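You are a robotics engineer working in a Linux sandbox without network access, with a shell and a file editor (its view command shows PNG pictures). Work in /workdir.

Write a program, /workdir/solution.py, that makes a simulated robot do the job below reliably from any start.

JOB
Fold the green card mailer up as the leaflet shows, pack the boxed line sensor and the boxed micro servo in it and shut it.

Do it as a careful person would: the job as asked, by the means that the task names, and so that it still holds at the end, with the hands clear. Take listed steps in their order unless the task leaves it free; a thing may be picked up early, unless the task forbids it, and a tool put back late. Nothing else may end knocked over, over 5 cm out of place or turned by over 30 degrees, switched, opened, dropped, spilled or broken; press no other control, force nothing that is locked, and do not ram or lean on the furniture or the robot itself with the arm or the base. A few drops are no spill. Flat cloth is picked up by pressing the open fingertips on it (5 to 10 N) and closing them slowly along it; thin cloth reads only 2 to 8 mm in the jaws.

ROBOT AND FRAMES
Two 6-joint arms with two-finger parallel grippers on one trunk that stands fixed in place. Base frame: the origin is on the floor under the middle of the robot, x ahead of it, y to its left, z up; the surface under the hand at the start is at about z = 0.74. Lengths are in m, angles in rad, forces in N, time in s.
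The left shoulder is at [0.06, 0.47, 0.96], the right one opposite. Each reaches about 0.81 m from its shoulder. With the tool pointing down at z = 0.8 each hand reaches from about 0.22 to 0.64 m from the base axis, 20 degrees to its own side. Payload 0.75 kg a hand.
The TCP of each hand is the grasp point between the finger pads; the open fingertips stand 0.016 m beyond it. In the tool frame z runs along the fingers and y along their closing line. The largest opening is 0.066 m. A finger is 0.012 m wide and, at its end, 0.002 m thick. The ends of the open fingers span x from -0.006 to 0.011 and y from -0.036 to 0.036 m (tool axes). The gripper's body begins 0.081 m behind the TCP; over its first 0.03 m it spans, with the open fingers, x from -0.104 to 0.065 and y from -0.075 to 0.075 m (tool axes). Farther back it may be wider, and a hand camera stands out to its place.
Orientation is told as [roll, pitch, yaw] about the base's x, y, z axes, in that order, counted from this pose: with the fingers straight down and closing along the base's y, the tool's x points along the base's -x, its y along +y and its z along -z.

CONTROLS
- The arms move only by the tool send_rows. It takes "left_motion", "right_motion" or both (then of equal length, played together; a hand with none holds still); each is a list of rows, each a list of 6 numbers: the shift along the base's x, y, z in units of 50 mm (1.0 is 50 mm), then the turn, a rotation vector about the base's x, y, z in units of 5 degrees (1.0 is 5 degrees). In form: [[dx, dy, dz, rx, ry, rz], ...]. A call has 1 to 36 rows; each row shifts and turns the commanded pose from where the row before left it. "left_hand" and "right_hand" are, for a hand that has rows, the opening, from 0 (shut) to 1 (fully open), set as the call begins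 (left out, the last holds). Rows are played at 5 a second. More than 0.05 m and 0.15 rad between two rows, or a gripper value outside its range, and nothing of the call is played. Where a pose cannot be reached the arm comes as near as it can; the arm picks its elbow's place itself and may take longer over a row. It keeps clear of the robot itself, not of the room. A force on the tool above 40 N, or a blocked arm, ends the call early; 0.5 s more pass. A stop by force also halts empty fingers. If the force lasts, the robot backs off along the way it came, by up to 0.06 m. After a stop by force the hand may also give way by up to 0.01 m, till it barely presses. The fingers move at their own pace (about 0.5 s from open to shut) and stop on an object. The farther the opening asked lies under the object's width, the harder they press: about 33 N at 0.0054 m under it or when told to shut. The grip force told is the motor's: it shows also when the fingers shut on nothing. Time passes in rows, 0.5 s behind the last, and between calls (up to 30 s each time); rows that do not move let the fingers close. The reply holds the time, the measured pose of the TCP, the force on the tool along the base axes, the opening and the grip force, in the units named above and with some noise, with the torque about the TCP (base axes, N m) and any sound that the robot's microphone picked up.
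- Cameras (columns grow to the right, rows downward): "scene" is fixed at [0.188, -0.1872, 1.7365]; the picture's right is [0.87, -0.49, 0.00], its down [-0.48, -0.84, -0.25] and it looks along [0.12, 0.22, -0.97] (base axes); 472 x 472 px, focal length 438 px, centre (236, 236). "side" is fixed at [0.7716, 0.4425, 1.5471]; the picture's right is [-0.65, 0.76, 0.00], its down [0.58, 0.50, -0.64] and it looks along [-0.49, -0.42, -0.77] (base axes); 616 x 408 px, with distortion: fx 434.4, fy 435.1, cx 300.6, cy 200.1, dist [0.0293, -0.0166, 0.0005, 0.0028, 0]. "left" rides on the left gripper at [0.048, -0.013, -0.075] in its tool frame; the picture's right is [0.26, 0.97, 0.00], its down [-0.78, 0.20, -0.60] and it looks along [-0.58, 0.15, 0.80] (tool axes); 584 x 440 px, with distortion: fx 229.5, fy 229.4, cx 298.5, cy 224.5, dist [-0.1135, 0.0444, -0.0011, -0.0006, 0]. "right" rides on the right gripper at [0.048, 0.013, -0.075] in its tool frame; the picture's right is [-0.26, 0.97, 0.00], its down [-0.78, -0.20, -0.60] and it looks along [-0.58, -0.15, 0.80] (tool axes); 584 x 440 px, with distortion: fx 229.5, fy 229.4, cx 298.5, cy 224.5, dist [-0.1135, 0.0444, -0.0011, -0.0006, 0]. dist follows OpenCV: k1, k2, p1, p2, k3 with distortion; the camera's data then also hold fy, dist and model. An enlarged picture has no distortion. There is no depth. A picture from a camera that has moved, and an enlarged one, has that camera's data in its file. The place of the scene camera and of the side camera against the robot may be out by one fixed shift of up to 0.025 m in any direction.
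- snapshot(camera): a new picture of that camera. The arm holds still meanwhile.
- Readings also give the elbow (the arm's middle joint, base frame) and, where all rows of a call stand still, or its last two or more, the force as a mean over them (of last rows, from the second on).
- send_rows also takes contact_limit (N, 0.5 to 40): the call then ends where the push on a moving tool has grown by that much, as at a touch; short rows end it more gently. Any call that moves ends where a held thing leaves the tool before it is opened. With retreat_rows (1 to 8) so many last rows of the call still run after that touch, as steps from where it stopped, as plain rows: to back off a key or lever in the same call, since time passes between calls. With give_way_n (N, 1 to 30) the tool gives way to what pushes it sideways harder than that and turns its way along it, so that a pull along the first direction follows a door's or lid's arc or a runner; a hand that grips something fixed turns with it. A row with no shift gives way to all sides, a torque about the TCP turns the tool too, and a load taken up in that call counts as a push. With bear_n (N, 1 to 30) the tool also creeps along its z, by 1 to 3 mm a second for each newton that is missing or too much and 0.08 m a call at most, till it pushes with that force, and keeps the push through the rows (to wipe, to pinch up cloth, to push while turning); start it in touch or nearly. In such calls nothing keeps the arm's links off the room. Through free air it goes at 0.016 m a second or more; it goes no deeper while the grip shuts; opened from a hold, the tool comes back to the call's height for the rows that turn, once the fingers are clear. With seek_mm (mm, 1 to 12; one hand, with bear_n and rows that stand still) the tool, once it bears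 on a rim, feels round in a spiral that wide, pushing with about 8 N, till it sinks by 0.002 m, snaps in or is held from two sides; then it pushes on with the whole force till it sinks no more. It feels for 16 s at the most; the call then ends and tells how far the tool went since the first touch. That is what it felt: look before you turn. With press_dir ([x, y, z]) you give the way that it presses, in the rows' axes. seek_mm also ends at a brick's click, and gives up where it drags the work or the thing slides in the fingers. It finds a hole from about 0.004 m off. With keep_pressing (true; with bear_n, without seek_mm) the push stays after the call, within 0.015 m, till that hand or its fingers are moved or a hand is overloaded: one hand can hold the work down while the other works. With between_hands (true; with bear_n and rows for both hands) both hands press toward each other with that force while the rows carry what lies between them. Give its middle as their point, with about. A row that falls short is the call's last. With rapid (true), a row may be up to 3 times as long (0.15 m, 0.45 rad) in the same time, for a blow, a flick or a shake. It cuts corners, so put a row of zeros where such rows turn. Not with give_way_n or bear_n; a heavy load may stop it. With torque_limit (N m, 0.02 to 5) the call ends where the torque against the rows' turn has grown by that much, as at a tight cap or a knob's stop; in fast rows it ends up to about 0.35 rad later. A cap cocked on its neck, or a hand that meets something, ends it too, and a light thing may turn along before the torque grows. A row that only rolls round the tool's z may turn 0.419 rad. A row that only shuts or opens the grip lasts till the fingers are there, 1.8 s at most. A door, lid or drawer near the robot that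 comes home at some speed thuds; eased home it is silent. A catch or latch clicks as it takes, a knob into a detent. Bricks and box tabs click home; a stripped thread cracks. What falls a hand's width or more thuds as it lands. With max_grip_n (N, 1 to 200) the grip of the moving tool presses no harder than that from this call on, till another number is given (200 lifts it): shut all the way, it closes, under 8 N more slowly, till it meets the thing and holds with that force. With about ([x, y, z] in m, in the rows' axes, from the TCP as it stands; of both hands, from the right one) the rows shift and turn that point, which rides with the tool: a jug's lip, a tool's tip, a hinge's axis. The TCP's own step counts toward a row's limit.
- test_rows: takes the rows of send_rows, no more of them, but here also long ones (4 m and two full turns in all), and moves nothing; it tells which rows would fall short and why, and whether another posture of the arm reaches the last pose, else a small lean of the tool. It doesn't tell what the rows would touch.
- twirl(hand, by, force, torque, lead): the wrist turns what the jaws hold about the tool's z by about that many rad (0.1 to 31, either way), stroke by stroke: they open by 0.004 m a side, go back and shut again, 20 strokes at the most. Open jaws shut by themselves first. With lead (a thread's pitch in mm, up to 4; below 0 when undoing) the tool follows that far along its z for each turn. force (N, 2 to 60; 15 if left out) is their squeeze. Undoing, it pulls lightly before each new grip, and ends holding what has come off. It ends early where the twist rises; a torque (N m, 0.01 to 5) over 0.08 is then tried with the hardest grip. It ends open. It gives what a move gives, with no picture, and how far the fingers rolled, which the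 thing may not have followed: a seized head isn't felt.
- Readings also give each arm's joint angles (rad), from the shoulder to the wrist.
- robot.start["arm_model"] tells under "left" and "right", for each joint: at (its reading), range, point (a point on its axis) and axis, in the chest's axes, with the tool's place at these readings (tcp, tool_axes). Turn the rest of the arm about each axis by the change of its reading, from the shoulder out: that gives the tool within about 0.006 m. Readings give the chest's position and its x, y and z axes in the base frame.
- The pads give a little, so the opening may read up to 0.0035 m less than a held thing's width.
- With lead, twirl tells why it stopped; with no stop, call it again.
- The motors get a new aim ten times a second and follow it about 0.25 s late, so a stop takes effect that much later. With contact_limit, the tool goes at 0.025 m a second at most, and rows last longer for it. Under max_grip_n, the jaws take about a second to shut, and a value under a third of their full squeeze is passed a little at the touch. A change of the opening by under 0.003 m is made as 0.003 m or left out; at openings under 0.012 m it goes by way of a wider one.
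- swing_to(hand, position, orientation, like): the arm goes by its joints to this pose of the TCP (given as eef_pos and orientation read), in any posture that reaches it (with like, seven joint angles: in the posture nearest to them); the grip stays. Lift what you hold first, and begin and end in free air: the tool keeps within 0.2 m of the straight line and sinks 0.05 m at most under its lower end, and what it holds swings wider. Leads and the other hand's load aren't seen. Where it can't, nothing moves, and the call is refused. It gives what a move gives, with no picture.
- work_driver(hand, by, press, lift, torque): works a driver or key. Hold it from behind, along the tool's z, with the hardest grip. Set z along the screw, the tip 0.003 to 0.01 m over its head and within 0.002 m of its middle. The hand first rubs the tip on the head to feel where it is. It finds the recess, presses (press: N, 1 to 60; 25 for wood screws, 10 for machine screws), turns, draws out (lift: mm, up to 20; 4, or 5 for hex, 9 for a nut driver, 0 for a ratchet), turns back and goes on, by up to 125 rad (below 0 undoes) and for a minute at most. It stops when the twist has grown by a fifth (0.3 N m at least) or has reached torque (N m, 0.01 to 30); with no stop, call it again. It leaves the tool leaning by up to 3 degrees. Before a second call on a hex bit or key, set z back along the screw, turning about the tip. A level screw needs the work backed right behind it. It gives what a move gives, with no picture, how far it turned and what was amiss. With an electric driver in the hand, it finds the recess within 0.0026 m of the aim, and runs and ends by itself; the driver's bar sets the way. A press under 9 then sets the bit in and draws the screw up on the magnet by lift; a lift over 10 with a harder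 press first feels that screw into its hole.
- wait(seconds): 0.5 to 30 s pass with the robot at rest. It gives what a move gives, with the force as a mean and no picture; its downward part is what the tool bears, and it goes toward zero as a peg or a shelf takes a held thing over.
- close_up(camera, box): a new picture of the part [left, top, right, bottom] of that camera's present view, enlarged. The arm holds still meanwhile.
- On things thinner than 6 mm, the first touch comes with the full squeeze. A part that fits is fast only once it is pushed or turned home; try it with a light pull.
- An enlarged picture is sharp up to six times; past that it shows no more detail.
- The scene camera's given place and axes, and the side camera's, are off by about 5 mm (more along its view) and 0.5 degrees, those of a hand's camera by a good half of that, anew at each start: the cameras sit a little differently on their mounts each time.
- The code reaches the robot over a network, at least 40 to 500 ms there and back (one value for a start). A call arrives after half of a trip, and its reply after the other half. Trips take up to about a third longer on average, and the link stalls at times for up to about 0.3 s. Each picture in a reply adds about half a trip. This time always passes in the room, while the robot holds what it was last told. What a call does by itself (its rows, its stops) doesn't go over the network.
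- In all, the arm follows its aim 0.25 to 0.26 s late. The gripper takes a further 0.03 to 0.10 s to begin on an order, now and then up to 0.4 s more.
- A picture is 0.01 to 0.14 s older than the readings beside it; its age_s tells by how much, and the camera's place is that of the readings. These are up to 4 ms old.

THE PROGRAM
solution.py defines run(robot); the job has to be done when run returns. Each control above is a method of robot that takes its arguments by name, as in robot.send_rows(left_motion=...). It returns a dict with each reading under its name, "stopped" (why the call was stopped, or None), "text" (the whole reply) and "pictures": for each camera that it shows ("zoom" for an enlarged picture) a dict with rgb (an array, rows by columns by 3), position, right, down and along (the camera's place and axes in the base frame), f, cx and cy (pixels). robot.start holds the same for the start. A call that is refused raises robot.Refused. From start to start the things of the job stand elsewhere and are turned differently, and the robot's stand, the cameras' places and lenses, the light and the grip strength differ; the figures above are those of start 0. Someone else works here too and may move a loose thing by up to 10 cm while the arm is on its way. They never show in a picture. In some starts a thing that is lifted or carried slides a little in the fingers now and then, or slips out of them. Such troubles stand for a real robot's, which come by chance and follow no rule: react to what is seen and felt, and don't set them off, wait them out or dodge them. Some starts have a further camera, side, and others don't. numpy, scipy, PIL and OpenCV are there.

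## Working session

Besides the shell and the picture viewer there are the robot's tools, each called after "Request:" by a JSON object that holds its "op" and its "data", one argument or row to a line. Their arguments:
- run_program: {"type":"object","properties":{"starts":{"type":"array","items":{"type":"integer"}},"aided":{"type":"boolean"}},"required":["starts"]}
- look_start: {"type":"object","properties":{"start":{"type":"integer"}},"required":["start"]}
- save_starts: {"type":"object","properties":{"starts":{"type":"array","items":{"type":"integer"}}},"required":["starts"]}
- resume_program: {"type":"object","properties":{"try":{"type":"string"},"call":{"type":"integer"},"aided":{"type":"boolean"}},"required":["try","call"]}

Start 0 reads:
time_s: 0.0
left_eef_pos: [0.278, 0.0828, 1.0672]
left_orientation: [0.019, 0.011, -0.004]
left_wrist_force: [0.3, 1.6, 0.0]
left_wrist_torque: [-0.03, 0.0, 0.0]
left_grip_width: 0.0659
left_gripper_force: 0.0
left_joint angles: [1.059, 0.323, 0.0, 1.11, 0.0, 1.731, 1.054]
left_elbow: [0.1339, 0.338, 1.226]
right_eef_pos: [0.4763, -0.3198, 0.9798]
right_orientation: [-0.007, 0.021, 0.002]
right_wrist_force: [-0.3, -0.3, -0.7]
right_wrist_torque: [-0.05, -0.05, 0.0]
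right_grip_width: 0.0659
right_gripper_force: 0.0
right_joint angles: [0.347, 0.319, 0.0, 1.407, 0.0, 1.438, 0.342]
right_elbow: [0.202, -0.4192, 1.226]
chest position: [-0.0, -0.0001, 0.9601]
chest axes: [[1.0, -0.0004, 0.0], [0.0004, 1.0, 0.0], [0.0, 0.0, 1.0]]
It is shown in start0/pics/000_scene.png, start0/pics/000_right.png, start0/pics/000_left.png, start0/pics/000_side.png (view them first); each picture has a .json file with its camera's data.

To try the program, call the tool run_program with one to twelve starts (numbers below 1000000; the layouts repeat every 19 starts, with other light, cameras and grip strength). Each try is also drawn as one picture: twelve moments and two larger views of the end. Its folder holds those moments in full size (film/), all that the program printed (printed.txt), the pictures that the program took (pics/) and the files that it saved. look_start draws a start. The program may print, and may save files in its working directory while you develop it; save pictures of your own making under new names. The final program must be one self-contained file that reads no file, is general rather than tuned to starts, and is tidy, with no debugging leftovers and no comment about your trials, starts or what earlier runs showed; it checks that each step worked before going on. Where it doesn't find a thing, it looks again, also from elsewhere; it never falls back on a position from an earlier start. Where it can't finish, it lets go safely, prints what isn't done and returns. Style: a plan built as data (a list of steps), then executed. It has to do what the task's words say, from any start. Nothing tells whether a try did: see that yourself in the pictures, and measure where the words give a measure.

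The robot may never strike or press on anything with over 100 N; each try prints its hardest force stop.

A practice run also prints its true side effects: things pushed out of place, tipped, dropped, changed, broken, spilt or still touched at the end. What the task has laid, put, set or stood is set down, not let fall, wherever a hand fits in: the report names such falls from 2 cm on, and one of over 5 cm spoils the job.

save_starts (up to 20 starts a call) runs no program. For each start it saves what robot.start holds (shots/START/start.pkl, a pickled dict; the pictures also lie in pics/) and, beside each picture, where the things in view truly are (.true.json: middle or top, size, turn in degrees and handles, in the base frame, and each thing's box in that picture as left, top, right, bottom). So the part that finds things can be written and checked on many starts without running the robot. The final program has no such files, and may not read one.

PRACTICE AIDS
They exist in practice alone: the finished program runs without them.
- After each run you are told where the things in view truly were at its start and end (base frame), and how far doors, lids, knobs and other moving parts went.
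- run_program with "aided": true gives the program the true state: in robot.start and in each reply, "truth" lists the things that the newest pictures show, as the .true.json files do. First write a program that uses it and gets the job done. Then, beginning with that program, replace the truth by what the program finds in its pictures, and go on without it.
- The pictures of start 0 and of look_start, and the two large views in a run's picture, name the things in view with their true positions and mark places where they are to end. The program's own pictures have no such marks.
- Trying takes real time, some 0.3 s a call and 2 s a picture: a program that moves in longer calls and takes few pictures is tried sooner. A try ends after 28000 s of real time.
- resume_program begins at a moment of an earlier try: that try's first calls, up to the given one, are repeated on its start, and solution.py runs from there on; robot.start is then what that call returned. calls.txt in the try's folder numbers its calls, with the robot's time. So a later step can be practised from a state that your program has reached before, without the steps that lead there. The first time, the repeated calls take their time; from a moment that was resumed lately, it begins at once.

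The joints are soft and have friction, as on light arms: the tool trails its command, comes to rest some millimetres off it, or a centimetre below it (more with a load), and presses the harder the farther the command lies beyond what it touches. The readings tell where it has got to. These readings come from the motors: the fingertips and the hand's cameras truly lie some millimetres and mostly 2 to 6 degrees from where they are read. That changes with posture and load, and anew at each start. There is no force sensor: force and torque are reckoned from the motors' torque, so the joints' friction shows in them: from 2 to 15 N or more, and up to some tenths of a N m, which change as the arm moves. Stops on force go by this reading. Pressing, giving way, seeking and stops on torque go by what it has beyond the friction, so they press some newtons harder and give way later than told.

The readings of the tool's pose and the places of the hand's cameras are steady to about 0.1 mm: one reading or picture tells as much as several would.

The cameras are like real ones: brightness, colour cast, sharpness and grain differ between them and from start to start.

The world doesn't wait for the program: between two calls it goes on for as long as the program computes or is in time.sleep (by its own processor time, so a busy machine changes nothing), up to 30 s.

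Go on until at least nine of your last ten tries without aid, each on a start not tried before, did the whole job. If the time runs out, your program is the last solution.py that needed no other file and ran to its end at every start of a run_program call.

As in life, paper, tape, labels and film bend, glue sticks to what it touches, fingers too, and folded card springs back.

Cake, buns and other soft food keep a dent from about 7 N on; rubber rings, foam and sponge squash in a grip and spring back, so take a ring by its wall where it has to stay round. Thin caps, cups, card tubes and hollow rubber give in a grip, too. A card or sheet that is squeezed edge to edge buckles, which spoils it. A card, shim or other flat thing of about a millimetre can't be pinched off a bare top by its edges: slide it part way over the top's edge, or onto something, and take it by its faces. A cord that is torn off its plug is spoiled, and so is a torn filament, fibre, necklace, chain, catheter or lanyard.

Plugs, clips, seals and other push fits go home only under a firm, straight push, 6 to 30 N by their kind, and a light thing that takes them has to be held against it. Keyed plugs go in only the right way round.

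```bash
cd /workdir; ls -laR . | head -50; for f in start0/pics/*.json; do echo $f; cat $f; echo; done; nproc; free -g; python3 -V
```

```text
.:
total 16
drwxr-xr-x  4 agent agent 4096 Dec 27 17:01 .
drwxr-xr-x 22 root  root  4096 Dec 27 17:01 ..
drwxr-xr-x  2 agent agent 4096 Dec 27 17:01 pics
drwxr-xr-x  3 agent agent 4096 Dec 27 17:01 start0

./pics:
total 8
drwxr-xr-x 2 agent agent 4096 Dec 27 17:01 .
drwxr-xr-x 4 agent agent 4096 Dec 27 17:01 ..

./start0:
total 12
drwxr-xr-x 3 agent agent 4096 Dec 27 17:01 .
drwxr-xr-x 4 agent agent 4096 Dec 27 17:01 ..
drwxr-xr-x 2 agent agent 4096 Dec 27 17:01 pics

./start0/pics:
total 1476
drwxr-xr-x 2 agent agent   4096 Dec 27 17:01 .
drwxr-xr-x 3 agent agent   4096 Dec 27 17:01 ..
-rw-r--r-- 1 agent agent    277 Jan  1  1970 000_left.json
-rw-r--r-- 1 agent agent 374938 Jan  1  1970 000_left.png
-rw-r--r-- 1 agent agent    280 Jan  1  1970 000_right.json
-rw-r--r-- 1 agent agent 329051 Jan  1  1970 000_right.png
-rw-r--r-- 1 agent agent    198 Jan  1  1970 000_scene.json
-rw-r--r-- 1 agent agent 373484 Jan  1  1970 000_scene.png
-rw-r--r-- 1 agent agent    276 Jan  1  1970 000_side.json
-rw-r--r-- 1 agent agent 399085 Jan  1  1970 000_side.png
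start0/pics/000_left.json
{"position": [0.231, 0.0686, 1.1421], "right": [-0.2509, 0.9678, 0.0215], "down": [0.7828, 0.1898, 0.5926], "along": [0.5694, 0.1655, -0.8052], "f": 229.5, "cx": 298.5, "cy": 224.5, "fy": 229.4, "dist": [-0.1135, 0.0444, -0.0011, -0.0006, 0], "model": "radial", "age_s": 0.117}
start0/pics/000_right.json
{"position": [0.4289, -0.3062, 1.0552], "right": [0.2541, 0.9671, -0.0128], "down": [0.7892, -0.1997, 0.5807], "along": [0.5591, -0.1576, -0.814], "f": 229.5, "cx": 298.5, "cy": 224.5, "fy": 229.4, "dist": [-0.1135, 0.0444, -0.0011, -0.0006, 0], "model": "radial", "age_s": 0.104}
start0/pics/000_scene.json
{"position": [0.188, -0.1872, 1.7365], "right": [0.8692, -0.4945, 0.0], "down": [-0.4788, -0.8416, -0.2498], "along": [0.1236, 0.2172, -0.9683], "f": 437.5, "cx": 236.0, "cy": 236.0, "age_s": 0.116}
start0/pics/000_side.json
{"position": [0.7716, 0.4425, 1.5471], "right": [-0.6541, 0.7564, 0.0], "down": [0.5792, 0.5009, -0.6432], "along": [-0.4865, -0.4207, -0.7657], "f": 434.4, "cx": 300.6, "cy": 200.1, "fy": 435.1, "dist": [0.0293, -0.0166, 0.0005, 0.0028, 0], "model": "radial", "age_s": 0.091}
2
               total        used        free      shared  buff/cache   available
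Mem:               3           0           3           0           0           3
Swap:              0           0           0
Python 3.13.15
```

View /workdir/start0/pics/000_scene.png

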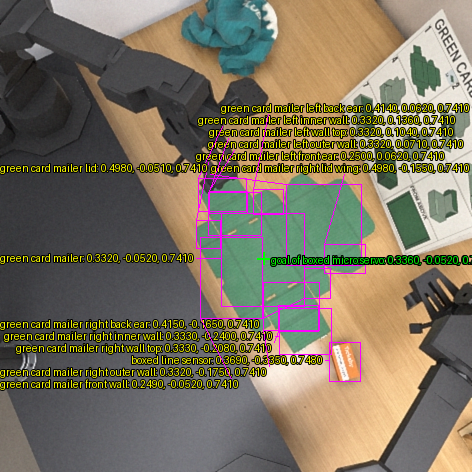

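View /workdir/start0/pics/000_side.png

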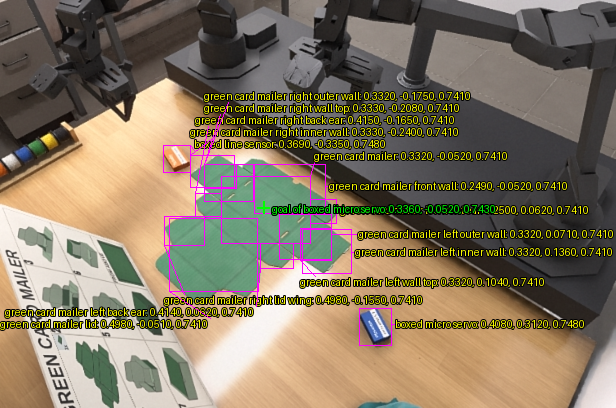

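View /workdir/start0/pics/000_left.png

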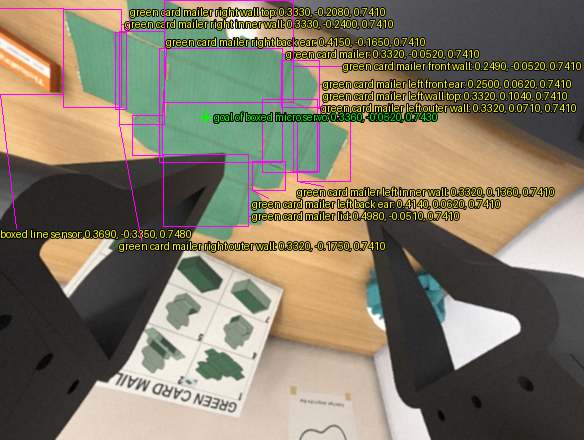

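View /workdir/start0/pics/000_right.png

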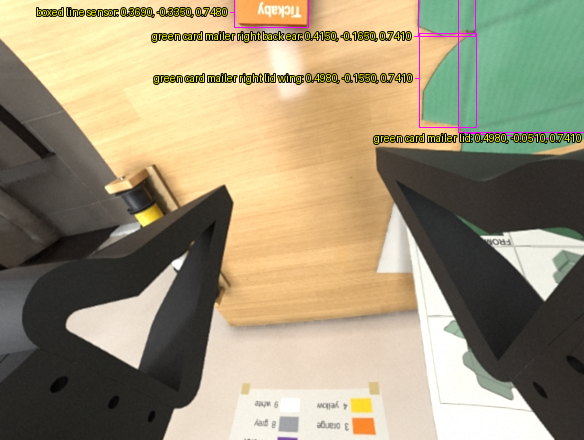

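Request:
{"op": "save_starts", "data": {
  "starts": [0,1,2,3,4,5,6,7,8,9,10,11,12,13,14,15,16,17,18]
}}

```text
shots/0: start.pkl, pics/000_scene.true.json, pics/000_right.true.json, pics/000_left.true.json, pics/000_side.true.json
shots/1: start.pkl, pics/000_scene.true.json, pics/000_right.true.json, pics/000_left.true.json, pics/000_side.true.json
shots/2: start.pkl, pics/000_scene.true.json, pics/000_right.true.json, pics/000_left.true.json, pics/000_side.true.json
shots/3: start.pkl, pics/000_scene.true.json, pics/000_right.true.json, pics/000_left.true.json, pics/000_side.true.json
shots/4: start.pkl, pics/000_scene.true.json, pics/000_right.true.json, pics/000_left.true.json, pics/000_side.true.json
shots/5: start.pkl, pics/000_scene.true.json, pics/000_right.true.json, pics/000_left.true.json, pics/000_side.true.json
shots/6: start.pkl, pics/000_scene.true.json, pics/000_right.true.json, pics/000_left.true.json, pics/000_side.true.json
shots/7: start.pkl, pics/000_scene.true.json, pics/000_right.true.json, pics/000_left.true.json, pics/000_side.true.json
shots/8: start.pkl, pics/000_scene.true.json, pics/000_right.true.json, pics/000_left.true.json, pics/000_side.true.json
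shots/9: start.pkl, pics/000_scene.true.json, pics/000_right.true.json, pics/000_left.true.json, pics/000_side.true.json
shots/10: start.pkl, pics/000_scene.true.json, pics/000_right.true.json, pics/000_left.true.json, pics/000_side.true.json
shots/11: start.pkl, pics/000_scene.true.json, pics/000_right.true.json, pics/000_left.true.json, pics/000_side.true.json
shots/12: start.pkl, pics/000_scene.true.json, pics/000_right.true.json, pics/000_left.true.json, pics/000_side.true.json
shots/13: start.pkl, pics/000_scene.true.json, pics/000_right.true.json, pics/000_left.true.json, pics/000_side.true.json
shots/14: start.pkl, pics/000_scene.true.json, pics/000_right.true.json, pics/000_left.true.json, pics/000_side.true.json
shots/15: start.pkl, pics/000_scene.true.json, pics/000_right.true.json, pics/000_left.true.json, pics/000_side.true.json
shots/16: start.pkl, pics/000_scene.true.json, pics/000_right.true.json, pics/000_left.true.json, pics/000_side.true.json
shots/17: start.pkl, pics/000_scene.true.json, pics/000_right.true.json, pics/000_left.true.json, pics/000_side.true.json
shots/18: start.pkl, pics/000_scene.true.json, pics/000_right.true.json, pics/000_left.true.json, pics/000_side.true.json
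```

```bash
cd /workdir; ls -R shots/0; python3 -c "
import json,pickle
for c in ['scene','side']:
    d=json.load(open(f'shots/0/pics/000_{c}.true.json'))
    print(json.dumps(d,indent=0)[:6000].replace('\n',' '))
s=pickle.load(open('shots/0/start.pkl','rb'))
for k,v in s.items():
    if k!='pictures': print(k,v)
"
```

```text
shots/0:
pics
start.pkl

shots/0/pics:
000_left.json
000_left.png
000_left.true.json
000_right.json
000_right.png
000_right.true.json
000_scene.json
000_scene.png
000_scene.true.json
000_side.json
000_side.png
000_side.true.json
{ "time_s": 0.0, "things": [ { "name": "green card mailer", "centre": [ 0.332, -0.052, 0.741 ], "size": [ 0.186, 0.108, 0.003 ], "yaw": -90.0, "tilt": 0, "foot_top_z": [ 0.74, 0.743 ], "box": [ 221, 213, 304, 306 ] }, { "name": "boxed line sensor", "centre": [ 0.369, -0.335, 0.748 ], "size": [ 0.072, 0.044, 0.016 ], "yaw": -106.0, "tilt": 0, "foot_top_z": [ 0.74, 0.756 ], "box": [ 329, 342, 360, 381 ] }, { "name": "green card mailer inside", "top": [ 0.336, -0.052, 0.743 ], "size": [ 0.142, 0.081 ], "yaw": -90.0 }, { "name": "boxed micro servo", "centre": [ 0.408, 0.312, 0.748 ], "size": [ 0.058, 0.036, 0.017 ], "yaw": -118.0, "tilt": 0, "foot_top_z": [ 0.74, 0.757 ] }, { "name": "green card mailer right inner wall", "centre": [ 0.333, -0.24, 0.741 ], "handles": [ [ 0.333, -0.261, 0.741 ] ], "moves": "turns", "axis": [ -1.0, 0.0, 0.0 ], "pivot": [ 0.333, -0.211, 0.741 ], "now": 0.0, "shut_open": [ 90.0, 0.0 ], "box": [ 279, 308, 331, 354 ] }, { "name": "green card mailer right lid wing", "centre": [ 0.498, -0.155, 0.741 ], "handles": [ [ 0.509, -0.175, 0.741 ] ], "moves": "turns", "axis": [ -1.0, 0.0, 0.0 ], "pivot": [ 0.496, -0.133, 0.741 ], "now": 0.0, "shut_open": [ 90.0, 0.0 ], "box": [ 324, 244, 365, 273 ] }, { "name":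 "green card mailer right back ear", "centre": [ 0.415, -0.165, 0.741 ], "handles": [ [ 0.411, -0.184, 0.741 ] ], "moves": "turns", "axis": [ -1.0, 0.0, 0.0 ], "pivot": [ 0.417, -0.141, 0.741 ], "now": 0.0, "shut_open": [ 90.0, 0.0 ], "box": [ 304, 268, 330, 298 ] }, { "name": "green card mailer right wall top", "centre": [ 0.333, -0.208, 0.741 ], "moves": "turns", "axis": [ -1.0, 0.0, 0.0 ], "pivot": [ 0.333, -0.204, 0.741 ], "now": 0.0, "shut_open": [ 90.0, 0.0 ], "box": [ 278, 305, 318, 331 ] }, { "name": "green card mailer right outer wall", "centre": [ 0.332, -0.175, 0.741 ], "moves": "turns", "axis": [ -1.0, 0.0, 0.0 ], "pivot": [ 0.332, -0.145, 0.741 ], "now": -0.0, "shut_open": [ 90.0, 0.0 ], "box": [ 263, 282, 319, 330 ] }, { "name": "green card mailer left front ear", "centre": [ 0.25, 0.062, 0.741 ], "handles": [ [ 0.254, 0.08, 0.741 ] ], "moves": "turns", "axis": [ 1.0, 0.0, 0.0 ], "pivot": [ 0.248, 0.038, 0.741 ], "now": -0.0, "shut_open": [ 90.0, 0.0 ], "box": [ 196, 220, 220, 248 ] }, { "name": "green card mailer left outer wall", "centre": [ 0.332, 0.071, 0.741 ], "moves": "turns", "axis": [ 1.0, 0.0, 0.0 ], "pivot": [ 0.332, 0.041, 0.741 ], "now": -0.0, "shut_open": [ 90.0, 0.0 ], "box": [ 208, 192, 261, 235 ] }, { "name": "green card mailer left wall top", "centre": [ 0.332, 0.104, 0.741 ], "moves": "turns", "axis": [ 1.0, 0.0, 0.0 ], "pivot": [ 0.332, 0.1, 0.741 ], "now": 0.0, "shut_open": [ 90.0, 0.0 ], "box": [ 209, 191, 247, 213 ] }, { "name": "green card mailer left inner wall", "centre": [ 0.332, 0.136, 0.741 ], "handles": [ [ 0.332, 0.158, 0.741 ] ], "moves": "turns", "axis": [ 1.0, 0.0, 0.0 ], "pivot": [ 0.332, 0.107, 0.741 ], "now": 0.0, "shut_open": [ 90.0, 0.0 ], "box": [ 198, 178, 246, 211 ] }, { "name": "green card mailer front wall", "centre":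 [ 0.249, -0.052, 0.741 ], "moves": "turns", "axis": [ 0.0, 1.0, 0.0 ], "pivot": [ 0.278, -0.052, 0.741 ], "now": 0.0, "shut_open": [ 90.0, 0.0 ], "box": [ 200, 237, 262, 318 ] }, { "name": "green card mailer left back ear", "centre": [ 0.414, 0.062, 0.741 ], "handles": [ [ 0.41, 0.08, 0.741 ] ], "moves": "turns", "axis": [ 1.0, 0.0, 0.0 ], "pivot": [ 0.416, 0.038, 0.741 ], "now": 0.0, "shut_open": [ 90.0, 0.0 ], "box": [ 253, 189, 283, 214 ] }, { "name": "green card mailer lid", "centre": [ 0.498, -0.051, 0.741 ], "moves": "turns", "axis": [ 0.0, -1.0, 0.0 ], "pivot": [ 0.445, -0.052, 0.741 ], "now": -0.0, "shut_open": [ 90.0, 0.0 ], "box": [ 286, 184, 361, 265 ] } ] }
{ "time_s": 0.0, "things": [ { "name": "green card mailer", "centre": [ 0.332, -0.052, 0.741 ], "size": [ 0.186, 0.108, 0.003 ], "yaw": -90.0, "tilt": 0, "foot_top_z": [ 0.74, 0.743 ], "box": [ 221, 176, 310, 243 ] }, { "name": "boxed line sensor", "centre": [ 0.369, -0.335, 0.748 ], "size": [ 0.072, 0.044, 0.016 ], "yaw": -106.0, "tilt": 0, "foot_top_z": [ 0.74, 0.756 ], "box": [ 163, 145, 190, 172 ] }, { "name": "green card mailer inside", "top": [ 0.336, -0.052, 0.743 ], "size": [ 0.142, 0.081 ], "yaw": -90.0 }, { "name": "boxed micro servo", "centre": [ 0.408, 0.312, 0.748 ], "size": [ 0.058, 0.036, 0.017 ], "yaw": -118.0, "tilt": 0, "foot_top_z": [ 0.74, 0.757 ], "box": [ 359, 308, 391, 345 ] }, { "name": "green card mailer right inner wall", "centre": [ 0.333, -0.24, 0.741 ], "handles": [ [ 0.333, -0.261, 0.741 ] ], "moves": "turns", "axis": [ -1.0, 0.0, 0.0 ], "pivot": [ 0.333, -0.211, 0.741 ], "now": 0.0, "shut_open": [ 90.0, 0.0 ], "box": [ 190, 155, 234, 187 ] }, { "name": "green card mailer right lid wing", "centre": [ 0.498, -0.155, 0.741 ], "handles": [ [ 0.509, -0.175, 0.741 ] ], "moves": "turns",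 "axis": [ -1.0, 0.0, 0.0 ], "pivot": [ 0.496, -0.133, 0.741 ], "now": 0.0, "shut_open": [ 90.0, 0.0 ], "box": [ 164, 216, 204, 245 ] }, { "name": "green card mailer right back ear", "centre": [ 0.415, -0.165, 0.741 ], "handles": [ [ 0.411, -0.184, 0.741 ] ], "moves": "turns", "axis": [ -1.0, 0.0, 0.0 ], "pivot": [ 0.417, -0.141, 0.741 ], "now": 0.0, "shut_open": [ 90.0, 0.0 ], "box": [ 195, 193, 221, 216 ] }, { "name": "green card mailer right wall top", "centre": [ 0.333, -0.208, 0.741 ], "moves": "turns", "axis": [ -1.0, 0.0, 0.0 ], "pivot": [ 0.333, -0.204, 0.741 ], "now": 0.0, "shut_open": [ 90.0, 0.0 ], "box": [ 204, 164, 236, 188 ] }, { "name": "green card mailer right outer wall", "centre": [ 0.332, -0.175, 0.741 ], "moves": "turns", "axis": [ -1.0, 0.0, 0.0 ], "pivot": [ 0.332, -0.145, 0.741 ], "now": -0.0, "shut_open": [ 90.0, 0.0 ], "box": [ 204, 164, 253, 201 ] }, { "name": "green card mailer left front ear", "centre": [ 0.25, 0.062, 0.741 ], "handles": [ [ 0.254, 0.08, 0.741 ] ], "moves": "turns", "axis": [ 1.0, 0.0, 0.0 ], "pivot": [ 0.248, 0.038, 0.741 ], "now": -0.0, "shut_open": [ 90.0, 0.0 ], "box": [ 310, 199, 336, 223 ] }, { "name": "green card mailer left outer wall", "centre": [ 0.332, 0.071, 0.741 ], "moves": "turns", "axis": [ 1.0, 0.0, 0.0 ], "pivot": [ 0.332, 0.041, 0.741 ], "now": -0.0, "shut_open": [ 90.0, 0.0 ], "box": [ 279, 214, 331, 259 ] }, { "name": "green card mailer left wall top", "centre": [ 0.332, 0.104, 0.741 ], "moves": "turns", "axis": [ 1.0, 0.0, 0.0 ], "pivot": [ 0.332, 0.1, 0.741 ], "now": 0.0, "shut_open": [ 90.0, 0.0 ], "box": [ 300, 228, 331, 260 ] }, { "name": "green card mailer left inner wall", "centre": [ 0.332, 0.136, 0.741 ], "handles": [ [ 0.332, 0.158, 0.741 ] ], "moves": "turns", "axis": [ 1.0, 0.0, 0.0 ], "pivot":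 [ 0.332, 0.107, 0.741 ], "now": 0.0, "shut_open": [ 90.0, 0.0 ], "box": [ 302, 229, 351, 273 ] }, { "name": "green card mailer front wall", "centre": [ 0.249, -0.052, 0.741 ], "moves": "turns", "axis": [ 0.0, 1.0, 0.0 ], "pivot": [ 0.278, -0.052, 0.741 ], "now": 0.0, "shut_open": [ 90.0, 0.0 ], "box": [ 254, 164, 325, 213 ] }, { "name": "green card mailer left back ear", "centre": [ 0.414, 0.062, 0.741 ], "handles": [ [ 0.41, 0.08, 0.741 ] ], "moves": "turns", "axis": [ 1.0, 0.0, 0.0 ], "pivot": [ 0.416, 0.038, 0.741 ], "now": 0.0, "shut_open": [ 90.0, 0.0 ], "box": [ 260, 243, 293, 268 ] }, { "name": "green card mailer lid", "centre": [ 0.498, -0.051, 0.741 ], "moves": "turns", "axis": [ 0.0, -1.0, 0.0 ], "pivot": [ 0.445, -0.052, 0.741 ], "now": -0.0, "shut_open": [ 90.0, 0.0 ], "box": [ 169, 218, 257, 291 ] } ] }
stopped None
text time_s: 0.0
left_eef_pos: [0.278, 0.0828, 1.0672]
left_orientation: [0.019, 0.011, -0.004]
left_wrist_force: [0.3, 1.6, 0.0]
left_wrist_torque: [-0.03, 0.0, 0.0]
left_grip_width: 0.0659
left_gripper_force: 0.0
left_joint angles: [1.059, 0.323, 0.0, 1.11, 0.0, 1.731, 1.054]
left_elbow: [0.1339, 0.338, 1.226]
right_eef_pos: [0.4763, -0.3198, 0.9798]
right_orientation: [-0.007, 0.021, 0.002]
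right_wrist_force: [-0.3, -0.3, -0.7]
right_wrist_torque: [-0.05, -0.05, 0.0]
right_grip_width: 0.0659
right_gripper_force: 0.0
right_joint angles: [0.347, 0.319, 0.0, 1.407, 0.0, 1.438, 0.342]
right_elbow: [0.202, -0.4192, 1.226]
chest position: [-0.0, -0.0001, 0.9601]
chest axes: [[1.0, -0.0004, 0.0], [0.0004, 1.0, 0.0], [0.0, 0.0, 1.0]]
time_s 0.0
left_eef_pos [0.278, 0.0828, 1.0672]
left_orientation [0.019, 0.011, -0.004]
left_wrist_force [0.3, 1.6, 0.0]
left_wrist_torque [-0.03, 0.0, 0.0]
left_grip_width 0.0659
left_gripper_force 0.0
left_joint angles [1.059, 0.323, 0.0, 1.11, 0.0, 1.731, 1.054]
left_elbow [0.1339, 0.338, 1.226]
right_eef_pos [0.4763, -0.3198, 0.9798]
right_orientation [-0.007, 0.021, 0.002]
right_wrist_force [-0.3, -0.3, -0.7]
right_wrist_torque [-0.05, -0.05, 0.0]
right_grip_width 0.0659
right_gripper_force 0.0
right_joint angles [0.347, 0.319, 0.0, 1.407, 0.0, 1.438, 0.342]
right_elbow [0.202, -0.4192, 1.226]
chest position [-0.0, -0.0001, 0.9601]
chest axes [[1.0, -0.0004, 0.0], [0.0004, 1.0, 0.0], [0.0, 0.0, 1.0]]
arm_model {'left': {'at': [1.05872, 0.32236, 0.0, 1.11055, -0.00052, 1.73084, 1.05383], 'range': [[-3.05433, 3.05433], [-1.81514, 1.22173], [0.0, 0.0], [0.03491, 3.10669], [-3.05433, 3.05433], [-1.8326, 2.19911], [-3.05433, 3.05433]], 'point': [[0.06, 0.47, -0.048], [0.06, 0.47, 0.0], [0.06, 0.47, 0.0], [0.1342, 0.3379, 0.2657], [0.2313, 0.1652, 0.2932], [0.2798, 0.0789, 0.3069], [0.2788, 0.0809, 0.2022]], 'axis': [[0.0, 0.0, -1.0], [0.8717, 0.49, 0.0], [0.0, 0.0, 0.0], [0.8717, 0.49, 0.0], [-0.4853, 0.8635, -0.1374], [0.8717, 0.49, 0.0006], [0.0103, -0.0196, 0.9998]], 'slides': [False, False, False, False, False, False, False], 'tcp': [0.2778, 0.0828, 0.1072], 'tool_axes': [[-0.9999, 0.0039, 0.0096], [0.0041, 0.9998, 0.0195], [-0.0095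, 0.0195, -0.9998]]}, 'right': {'at': [0.34645, 0.32027, 0.0, 1.40639, 0.00087, 1.4385, 0.34278], 'range': [[-3.05433, 3.05433], [-1.81514, 1.22173], [0.0, 0.0], [0.03491, 3.10669], [-3.05433, 3.05433], [-1.8326, 2.19911], [-3.05433, 3.05433]], 'point': [[0.06, -0.47, -0.0481], [0.06, -0.47, 0.0], [0.06, -0.47, 0.0], [0.202, -0.4187, 0.266], [0.3878, -0.3516, 0.235], [0.4807, -0.3181, 0.2195], [0.4784, -0.3189, 0.1147]], 'axis': [[0.0, 0.0, 1.0], [-0.3396, 0.9406, 0.0], [0.0, 0.0, 0.0], [-0.3396, 0.9406, 0.0], [0.9292, 0.3355, -0.1551], [-0.3394, 0.9406, 0.0008], [-0.0223, -0.0072, -0.9997]], 'slides': [False, False, False, False, False, False, False], 'tcp': [0.4764, -0.3195, 0.0198], 'tool_axes': [[-0.9998, -0.0026, 0.0215], [-0.0028, 1.0, -0.0071], [-0.0215, -0.0072, -0.9997]]}}
```

```bash
cd /workdir; mkdir -p w; python3 -c "
import json,pickle,cv2,numpy as np
ims=[]
for s in range(19):
    st=pickle.load(open(f'shots/{s}/start.pkl','rb'))
    d=json.load(open(f'shots/{s}/pics/000_scene.true.json'))
    print(s,list(st['pictures']), st['left_eef_pos'],st['right_eef_pos'], st['arm_model']['left']['point'][1],st['chest position'], st['pictures']['scene']['position'],st['pictures']['scene']['rgb'].shape)
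    for t in d['things']:
        if 'moves' not in t: print('    ',t['name'],t.get('centre',t.get('top')),t['size'],t['yaw'])
    ims.append(cv2.resize(st['pictures']['scene']['rgb'][:,:,::-1],(472,472)))
ims.append(ims[0]*0)
cv2.imwrite('w/m1.png',np.vstack([np.hstack(ims[i*4:i*4+4]) for i in range(3)]))
cv2.imwrite('w/m2.png',np.vstack([np.hstack(ims[i*4:i*4+4]) for i in range(3,5)]))
"
```

```text
0 ['scene', 'right', 'left', 'side'] [0.278, 0.0828, 1.0672] [0.4763, -0.3198, 0.9798] [0.06, 0.47, 0.0] [-0.0, -0.0001, 0.9601] [ 0.188  -0.1872  1.7365] (472, 472, 3)
     green card mailer [0.332, -0.052, 0.741] [0.186, 0.108, 0.003] -90.0
     boxed line sensor [0.369, -0.335, 0.748] [0.072, 0.044, 0.016] -106.0
     green card mailer inside [0.336, -0.052, 0.743] [0.142, 0.081] -90.0
     boxed micro servo [0.408, 0.312, 0.748] [0.058, 0.036, 0.017] -118.0
1 ['scene', 'right', 'left', 'side'] [0.4004, 0.1142, 0.9666] [0.375, -0.1833, 0.9886] [0.06, 0.47, 0.0] [-0.0, -0.0001, 0.9599] [-0.0497 -0.226   2.0074] (472, 472, 3)
     green card mailer [0.312, -0.067, 0.741] [0.186, 0.108, 0.003] -59.0
     boxed line sensor [0.358, -0.329, 0.748] [0.072, 0.044, 0.016] -87.0
     green card mailer inside [0.316, -0.065, 0.743] [0.142, 0.081] -59.0
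     boxed micro servo [0.404, 0.285, 0.748] [0.058, 0.036, 0.017] -67.0
2 ['scene', 'right', 'left', 'side'] [0.3137, 0.1632, 1.0547] [0.335, -0.1107, 1.02] [0.06, 0.47, 0.0] [0.0, 0.0, 0.9602] [0.0849 0.1247 1.6979] (472, 472, 3)
     green card mailer [0.302, 0.018, 0.741] [0.186, 0.108, 0.003] -121.0
     boxed line sensor [0.352, -0.291, 0.748] [0.072, 0.044, 0.016] -59.0
     green card mailer inside [0.306, 0.016, 0.743] [0.142, 0.081] -121.0
     boxed micro servo [0.338, 0.313, 0.748] [0.058, 0.036, 0.017] -102.0
3 ['scene', 'right', 'left', 'side'] [0.3954, 0.2246, 0.9802] [0.3393, -0.0938, 0.9902] [0.06, 0.47, 0.0] [-0.0, -0.0001, 0.96] [ 0.1556 -0.1632  2.0595] (472, 472, 3)
     green card mailer [0.367, 0.047, 0.741] [0.186, 0.108, 0.003] -109.0
     boxed line sensor [0.418, -0.215, 0.748] [0.072, 0.044, 0.016] -63.0
     green card mailer inside [0.371, 0.046, 0.743] [0.142, 0.081] -109.0
     boxed micro servo [0.398, 0.407, 0.748] [0.058, 0.036, 0.017] -97.0
4 ['scene', 'right', 'left', 'side'] [0.3324, 0.1189, 1.0019] [0.365, -0.2009, 0.9704] [0.06, 0.47, 0.0] [-0.0, -0.0, 0.96] [ 0.0546 -0.1522  1.7093] (472, 472, 3)
     green card mailer [0.306, 0.0, 0.741] [0.186, 0.108, 0.003] -108.0
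     boxed line sensor [0.343, -0.345, 0.748] [0.072, 0.044, 0.016] -80.0
     green card mailer inside [0.31, -0.001, 0.743] [0.142, 0.081] -108.0
     boxed micro servo [0.392, 0.308, 0.748] [0.058, 0.036, 0.017] -100.0
5 ['scene', 'right', 'left', 'side'] [0.4409, 0.3358, 0.9785] [0.3346, -0.1106, 0.9738] [0.06, 0.47, 0.0] [-0.0, -0.0, 0.96] [0.1123 0.153  1.6712] (472, 472, 3)
     green card mailer [0.344, 0.042, 0.741] [0.186, 0.108, 0.003] -119.0
     boxed line sensor [0.4, -0.221, 0.748] [0.072, 0.044, 0.016] -89.0
     green card mailer inside [0.348, 0.04, 0.743] [0.142, 0.081] -119.0
     boxed micro servo [0.437, 0.369, 0.748] [0.058, 0.036, 0.017] -115.0
6 ['scene', 'right', 'left', 'side'] [0.3862, 0.2444, 1.0492] [0.3362, -0.1061, 1.0159] [0.06, 0.47, 0.0] [0.0, -0.0001, 0.9599] [ 0.2167 -0.0467  1.7524] (472, 472, 3)
     green card mailer [0.309, 0.076, 0.741] [0.186, 0.108, 0.003] -75.0
     boxed line sensor [0.372, -0.299, 0.748] [0.072, 0.044, 0.016] -118.0
     green card mailer inside [0.313, 0.077, 0.743] [0.142, 0.081] -75.0
     boxed micro servo [0.341, 0.377, 0.748] [0.058, 0.036, 0.017] -56.0
7 ['scene', 'right', 'left', 'side'] [0.3245, 0.141, 0.9987] [0.326, -0.1356, 1.0265] [0.06, 0.47, 0.0] [0.0, -0.0002, 0.9599] [0.513  0.0079 1.7587] (472, 472, 3)
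     green card mailer [0.355, 0.01, 0.741] [0.186, 0.108, 0.003] -90.0
     boxed line sensor [0.456, -0.285, 0.748] [0.072, 0.044, 0.016] -122.0
     green card mailer inside [0.359, 0.01, 0.743] [0.142, 0.081] -90.0
     boxed micro servo [0.414, 0.328, 0.748] [0.058, 0.036, 0.017] -103.0
8 ['scene', 'right', 'left', 'side'] [0.323, 0.1432, 0.9883] [0.3382, -0.099, 1.0299] [0.06, 0.47, 0.0] [0.0001, -0.0001, 0.9599] [ 0.0688 -0.0961  1.6698] (472, 472, 3)
     green card mailer [0.338, 0.054, 0.741] [0.186, 0.108, 0.003] -65.0
     boxed line sensor [0.378, -0.289, 0.748] [0.072, 0.044, 0.016] -98.0
     green card mailer inside [0.341, 0.056, 0.743] [0.142, 0.081] -65.0
     boxed micro servo [0.392, 0.313, 0.748] [0.058, 0.036, 0.017] -119.0
9 ['scene', 'right', 'left', 'side'] [0.3615, 0.2101, 1.0396] [0.3275, -0.131, 0.9973] [0.06, 0.47, 0.0] [-0.0002, -0.0, 0.96] [ 0.2645 -0.1374  1.7397] (472, 472, 3)
     green card mailer [0.362, -0.004, 0.741] [0.186, 0.108, 0.003] -83.0
     boxed line sensor [0.401, -0.296, 0.748] [0.072, 0.044, 0.016] -80.0
     green card mailer inside [0.366, -0.003, 0.743] [0.142, 0.081] -83.0
     boxed micro servo [0.393, 0.356, 0.748] [0.058, 0.036, 0.017] -55.0
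10 ['scene', 'right', 'left', 'side'] [0.3406, 0.0941, 1.0236] [0.3491, -0.2303, 1.0637] [0.06, 0.47, 0.0] [0.0001, 0.0, 0.9599] [0.0026 0.0904 2.0357] (472, 472, 3)
     green card mailer [0.299, -0.09, 0.741] [0.186, 0.108, 0.003] -98.0
     boxed line sensor [0.391, -0.301, 0.748] [0.072, 0.044, 0.016] -78.0
     green card mailer inside [0.303, -0.091, 0.743] [0.142, 0.081] -98.0
     boxed micro servo [0.411, 0.331, 0.748] [0.058, 0.036, 0.017] -109.0
11 ['scene', 'right', 'left', 'side'] [0.3314, 0.1232, 0.9975] [0.2613, -0.1238, 1.0698] [0.06, 0.47, 0.0] [-0.0001, -0.0001, 0.96] [0.1664 0.0433 2.0673] (472, 472, 3)
     green card mailer [0.372, -0.067, 0.741] [0.186, 0.108, 0.003] -79.0
     boxed line sensor [0.516, -0.342, 0.748] [0.072, 0.044, 0.016] -113.0
     green card mailer inside [0.376, -0.066, 0.743] [0.142, 0.081] -79.0
     boxed micro servo [0.484, 0.325, 0.748] [0.058, 0.036, 0.017] -67.0
12 ['scene', 'right', 'left', 'side'] [0.3915, 0.2933, 0.9781] [0.3512, -0.0232, 1.0262] [0.06, 0.47, 0.0] [-0.0001, 0.0001, 0.96] [0.2294 0.0129 1.7313] (472, 472, 3)
     green card mailer [0.307, 0.132, 0.741] [0.186, 0.108, 0.003] -58.0
     boxed line sensor [0.408, -0.254, 0.748] [0.072, 0.044, 0.016] -80.0
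     green card mailer inside [0.31, 0.134, 0.743] [0.142, 0.081] -58.0
     boxed micro servo [0.392, 0.397, 0.748] [0.058, 0.036, 0.017] -97.0
13 ['scene', 'right', 'left', 'side'] [0.3431, 0.0844, 1.0379] [0.4018, -0.1926, 0.9853] [0.06, 0.47, 0.0] [-0.0001, 0.0, 0.9599] [ 0.1438 -0.1151  1.702 ] (472, 472, 3)
     green card mailer [0.298, -0.06, 0.741] [0.186, 0.108, 0.003] -86.0
     boxed line sensor [0.387, -0.323, 0.748] [0.072, 0.044, 0.016] -68.0
     green card mailer inside [0.302, -0.06, 0.743] [0.142, 0.081] -86.0
     boxed micro servo [0.341, 0.273, 0.748] [0.058, 0.036, 0.017] -60.0
14 ['scene', 'right', 'left', 'side'] [0.4064, 0.2295, 0.9725] [0.3905, -0.1443, 0.9439] [0.06, 0.47, 0.0] [-0.0, 0.0, 0.9599] [0.1689 0.0617 1.7681] (472, 472, 3)
     green card mailer [0.285, 0.021, 0.741] [0.186, 0.108, 0.003] -91.0
     boxed line sensor [0.362, -0.32, 0.748] [0.072, 0.044, 0.016] -74.0
     green card mailer inside [0.289, 0.021, 0.743] [0.142, 0.081] -91.0
     boxed micro servo [0.339, 0.281, 0.748] [0.058, 0.036, 0.017] -103.0
15 ['scene', 'right', 'left', 'side'] [0.3418, 0.089, 0.9912] [0.3173, -0.1561, 1.0416] [0.06, 0.47, 0.0] [-0.0002, 0.0001, 0.9601] [ 0.2317 -0.1021  1.7091] (472, 472, 3)
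     green card mailer [0.357, -0.054, 0.741] [0.186, 0.108, 0.003] -120.0
     boxed line sensor [0.397, -0.279, 0.748] [0.072, 0.044, 0.016] -62.0
     green card mailer inside [0.36, -0.056, 0.743] [0.142, 0.081] -120.0
     boxed micro servo [0.465, 0.324, 0.748] [0.058, 0.036, 0.017] -69.0
16 ['scene', 'right', 'left', 'side'] [0.3602, 0.2111, 0.9788] [0.3346, -0.1116, 1.0165] [0.06, 0.47, 0.0] [-0.0001, 0.0, 0.9601] [ 0.1052 -0.1601  1.7278] (472, 472, 3)
     green card mailer [0.327, 0.015, 0.741] [0.186, 0.108, 0.003] -103.0
     boxed line sensor [0.391, -0.329, 0.748] [0.072, 0.044, 0.016] -123.0
     green card mailer inside [0.331, 0.014, 0.743] [0.142, 0.081] -103.0
     boxed micro servo [0.396, 0.341, 0.748] [0.058, 0.036, 0.017] -74.0
17 ['scene', 'right', 'left', 'side'] [0.4242, 0.2788, 1.0191] [0.3924, -0.1404, 0.9656] [0.06, 0.47, 0.0] [-0.0, -0.0001, 0.9599] [0.1071 0.0555 1.7605] (472, 472, 3)
     green card mailer [0.357, 0.042, 0.741] [0.186, 0.108, 0.003] -119.0
     boxed line sensor [0.459, -0.289, 0.748] [0.072, 0.044, 0.016] -67.0
     green card mailer inside [0.361, 0.04, 0.743] [0.142, 0.081] -119.0
     boxed micro servo [0.404, 0.387, 0.748] [0.058, 0.036, 0.017] -97.0
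18 ['scene', 'right', 'left', 'side'] [0.4131, 0.217, 0.9805] [0.38, -0.1716, 0.9797] [0.06, 0.47, 0.0] [0.0, 0.0, 0.96] [0.2777 0.2167 1.723 ] (472, 472, 3)
     green card mailer [0.335, -0.023, 0.741] [0.186, 0.108, 0.003] -109.0
     boxed line sensor [0.439, -0.288, 0.748] [0.072, 0.044, 0.016] -99.0
     green card mailer inside [0.339, -0.024, 0.743] [0.142, 0.081] -109.0
     boxed micro servo [0.456, 0.344, 0.748] [0.058, 0.036, 0.017] -112.0
```

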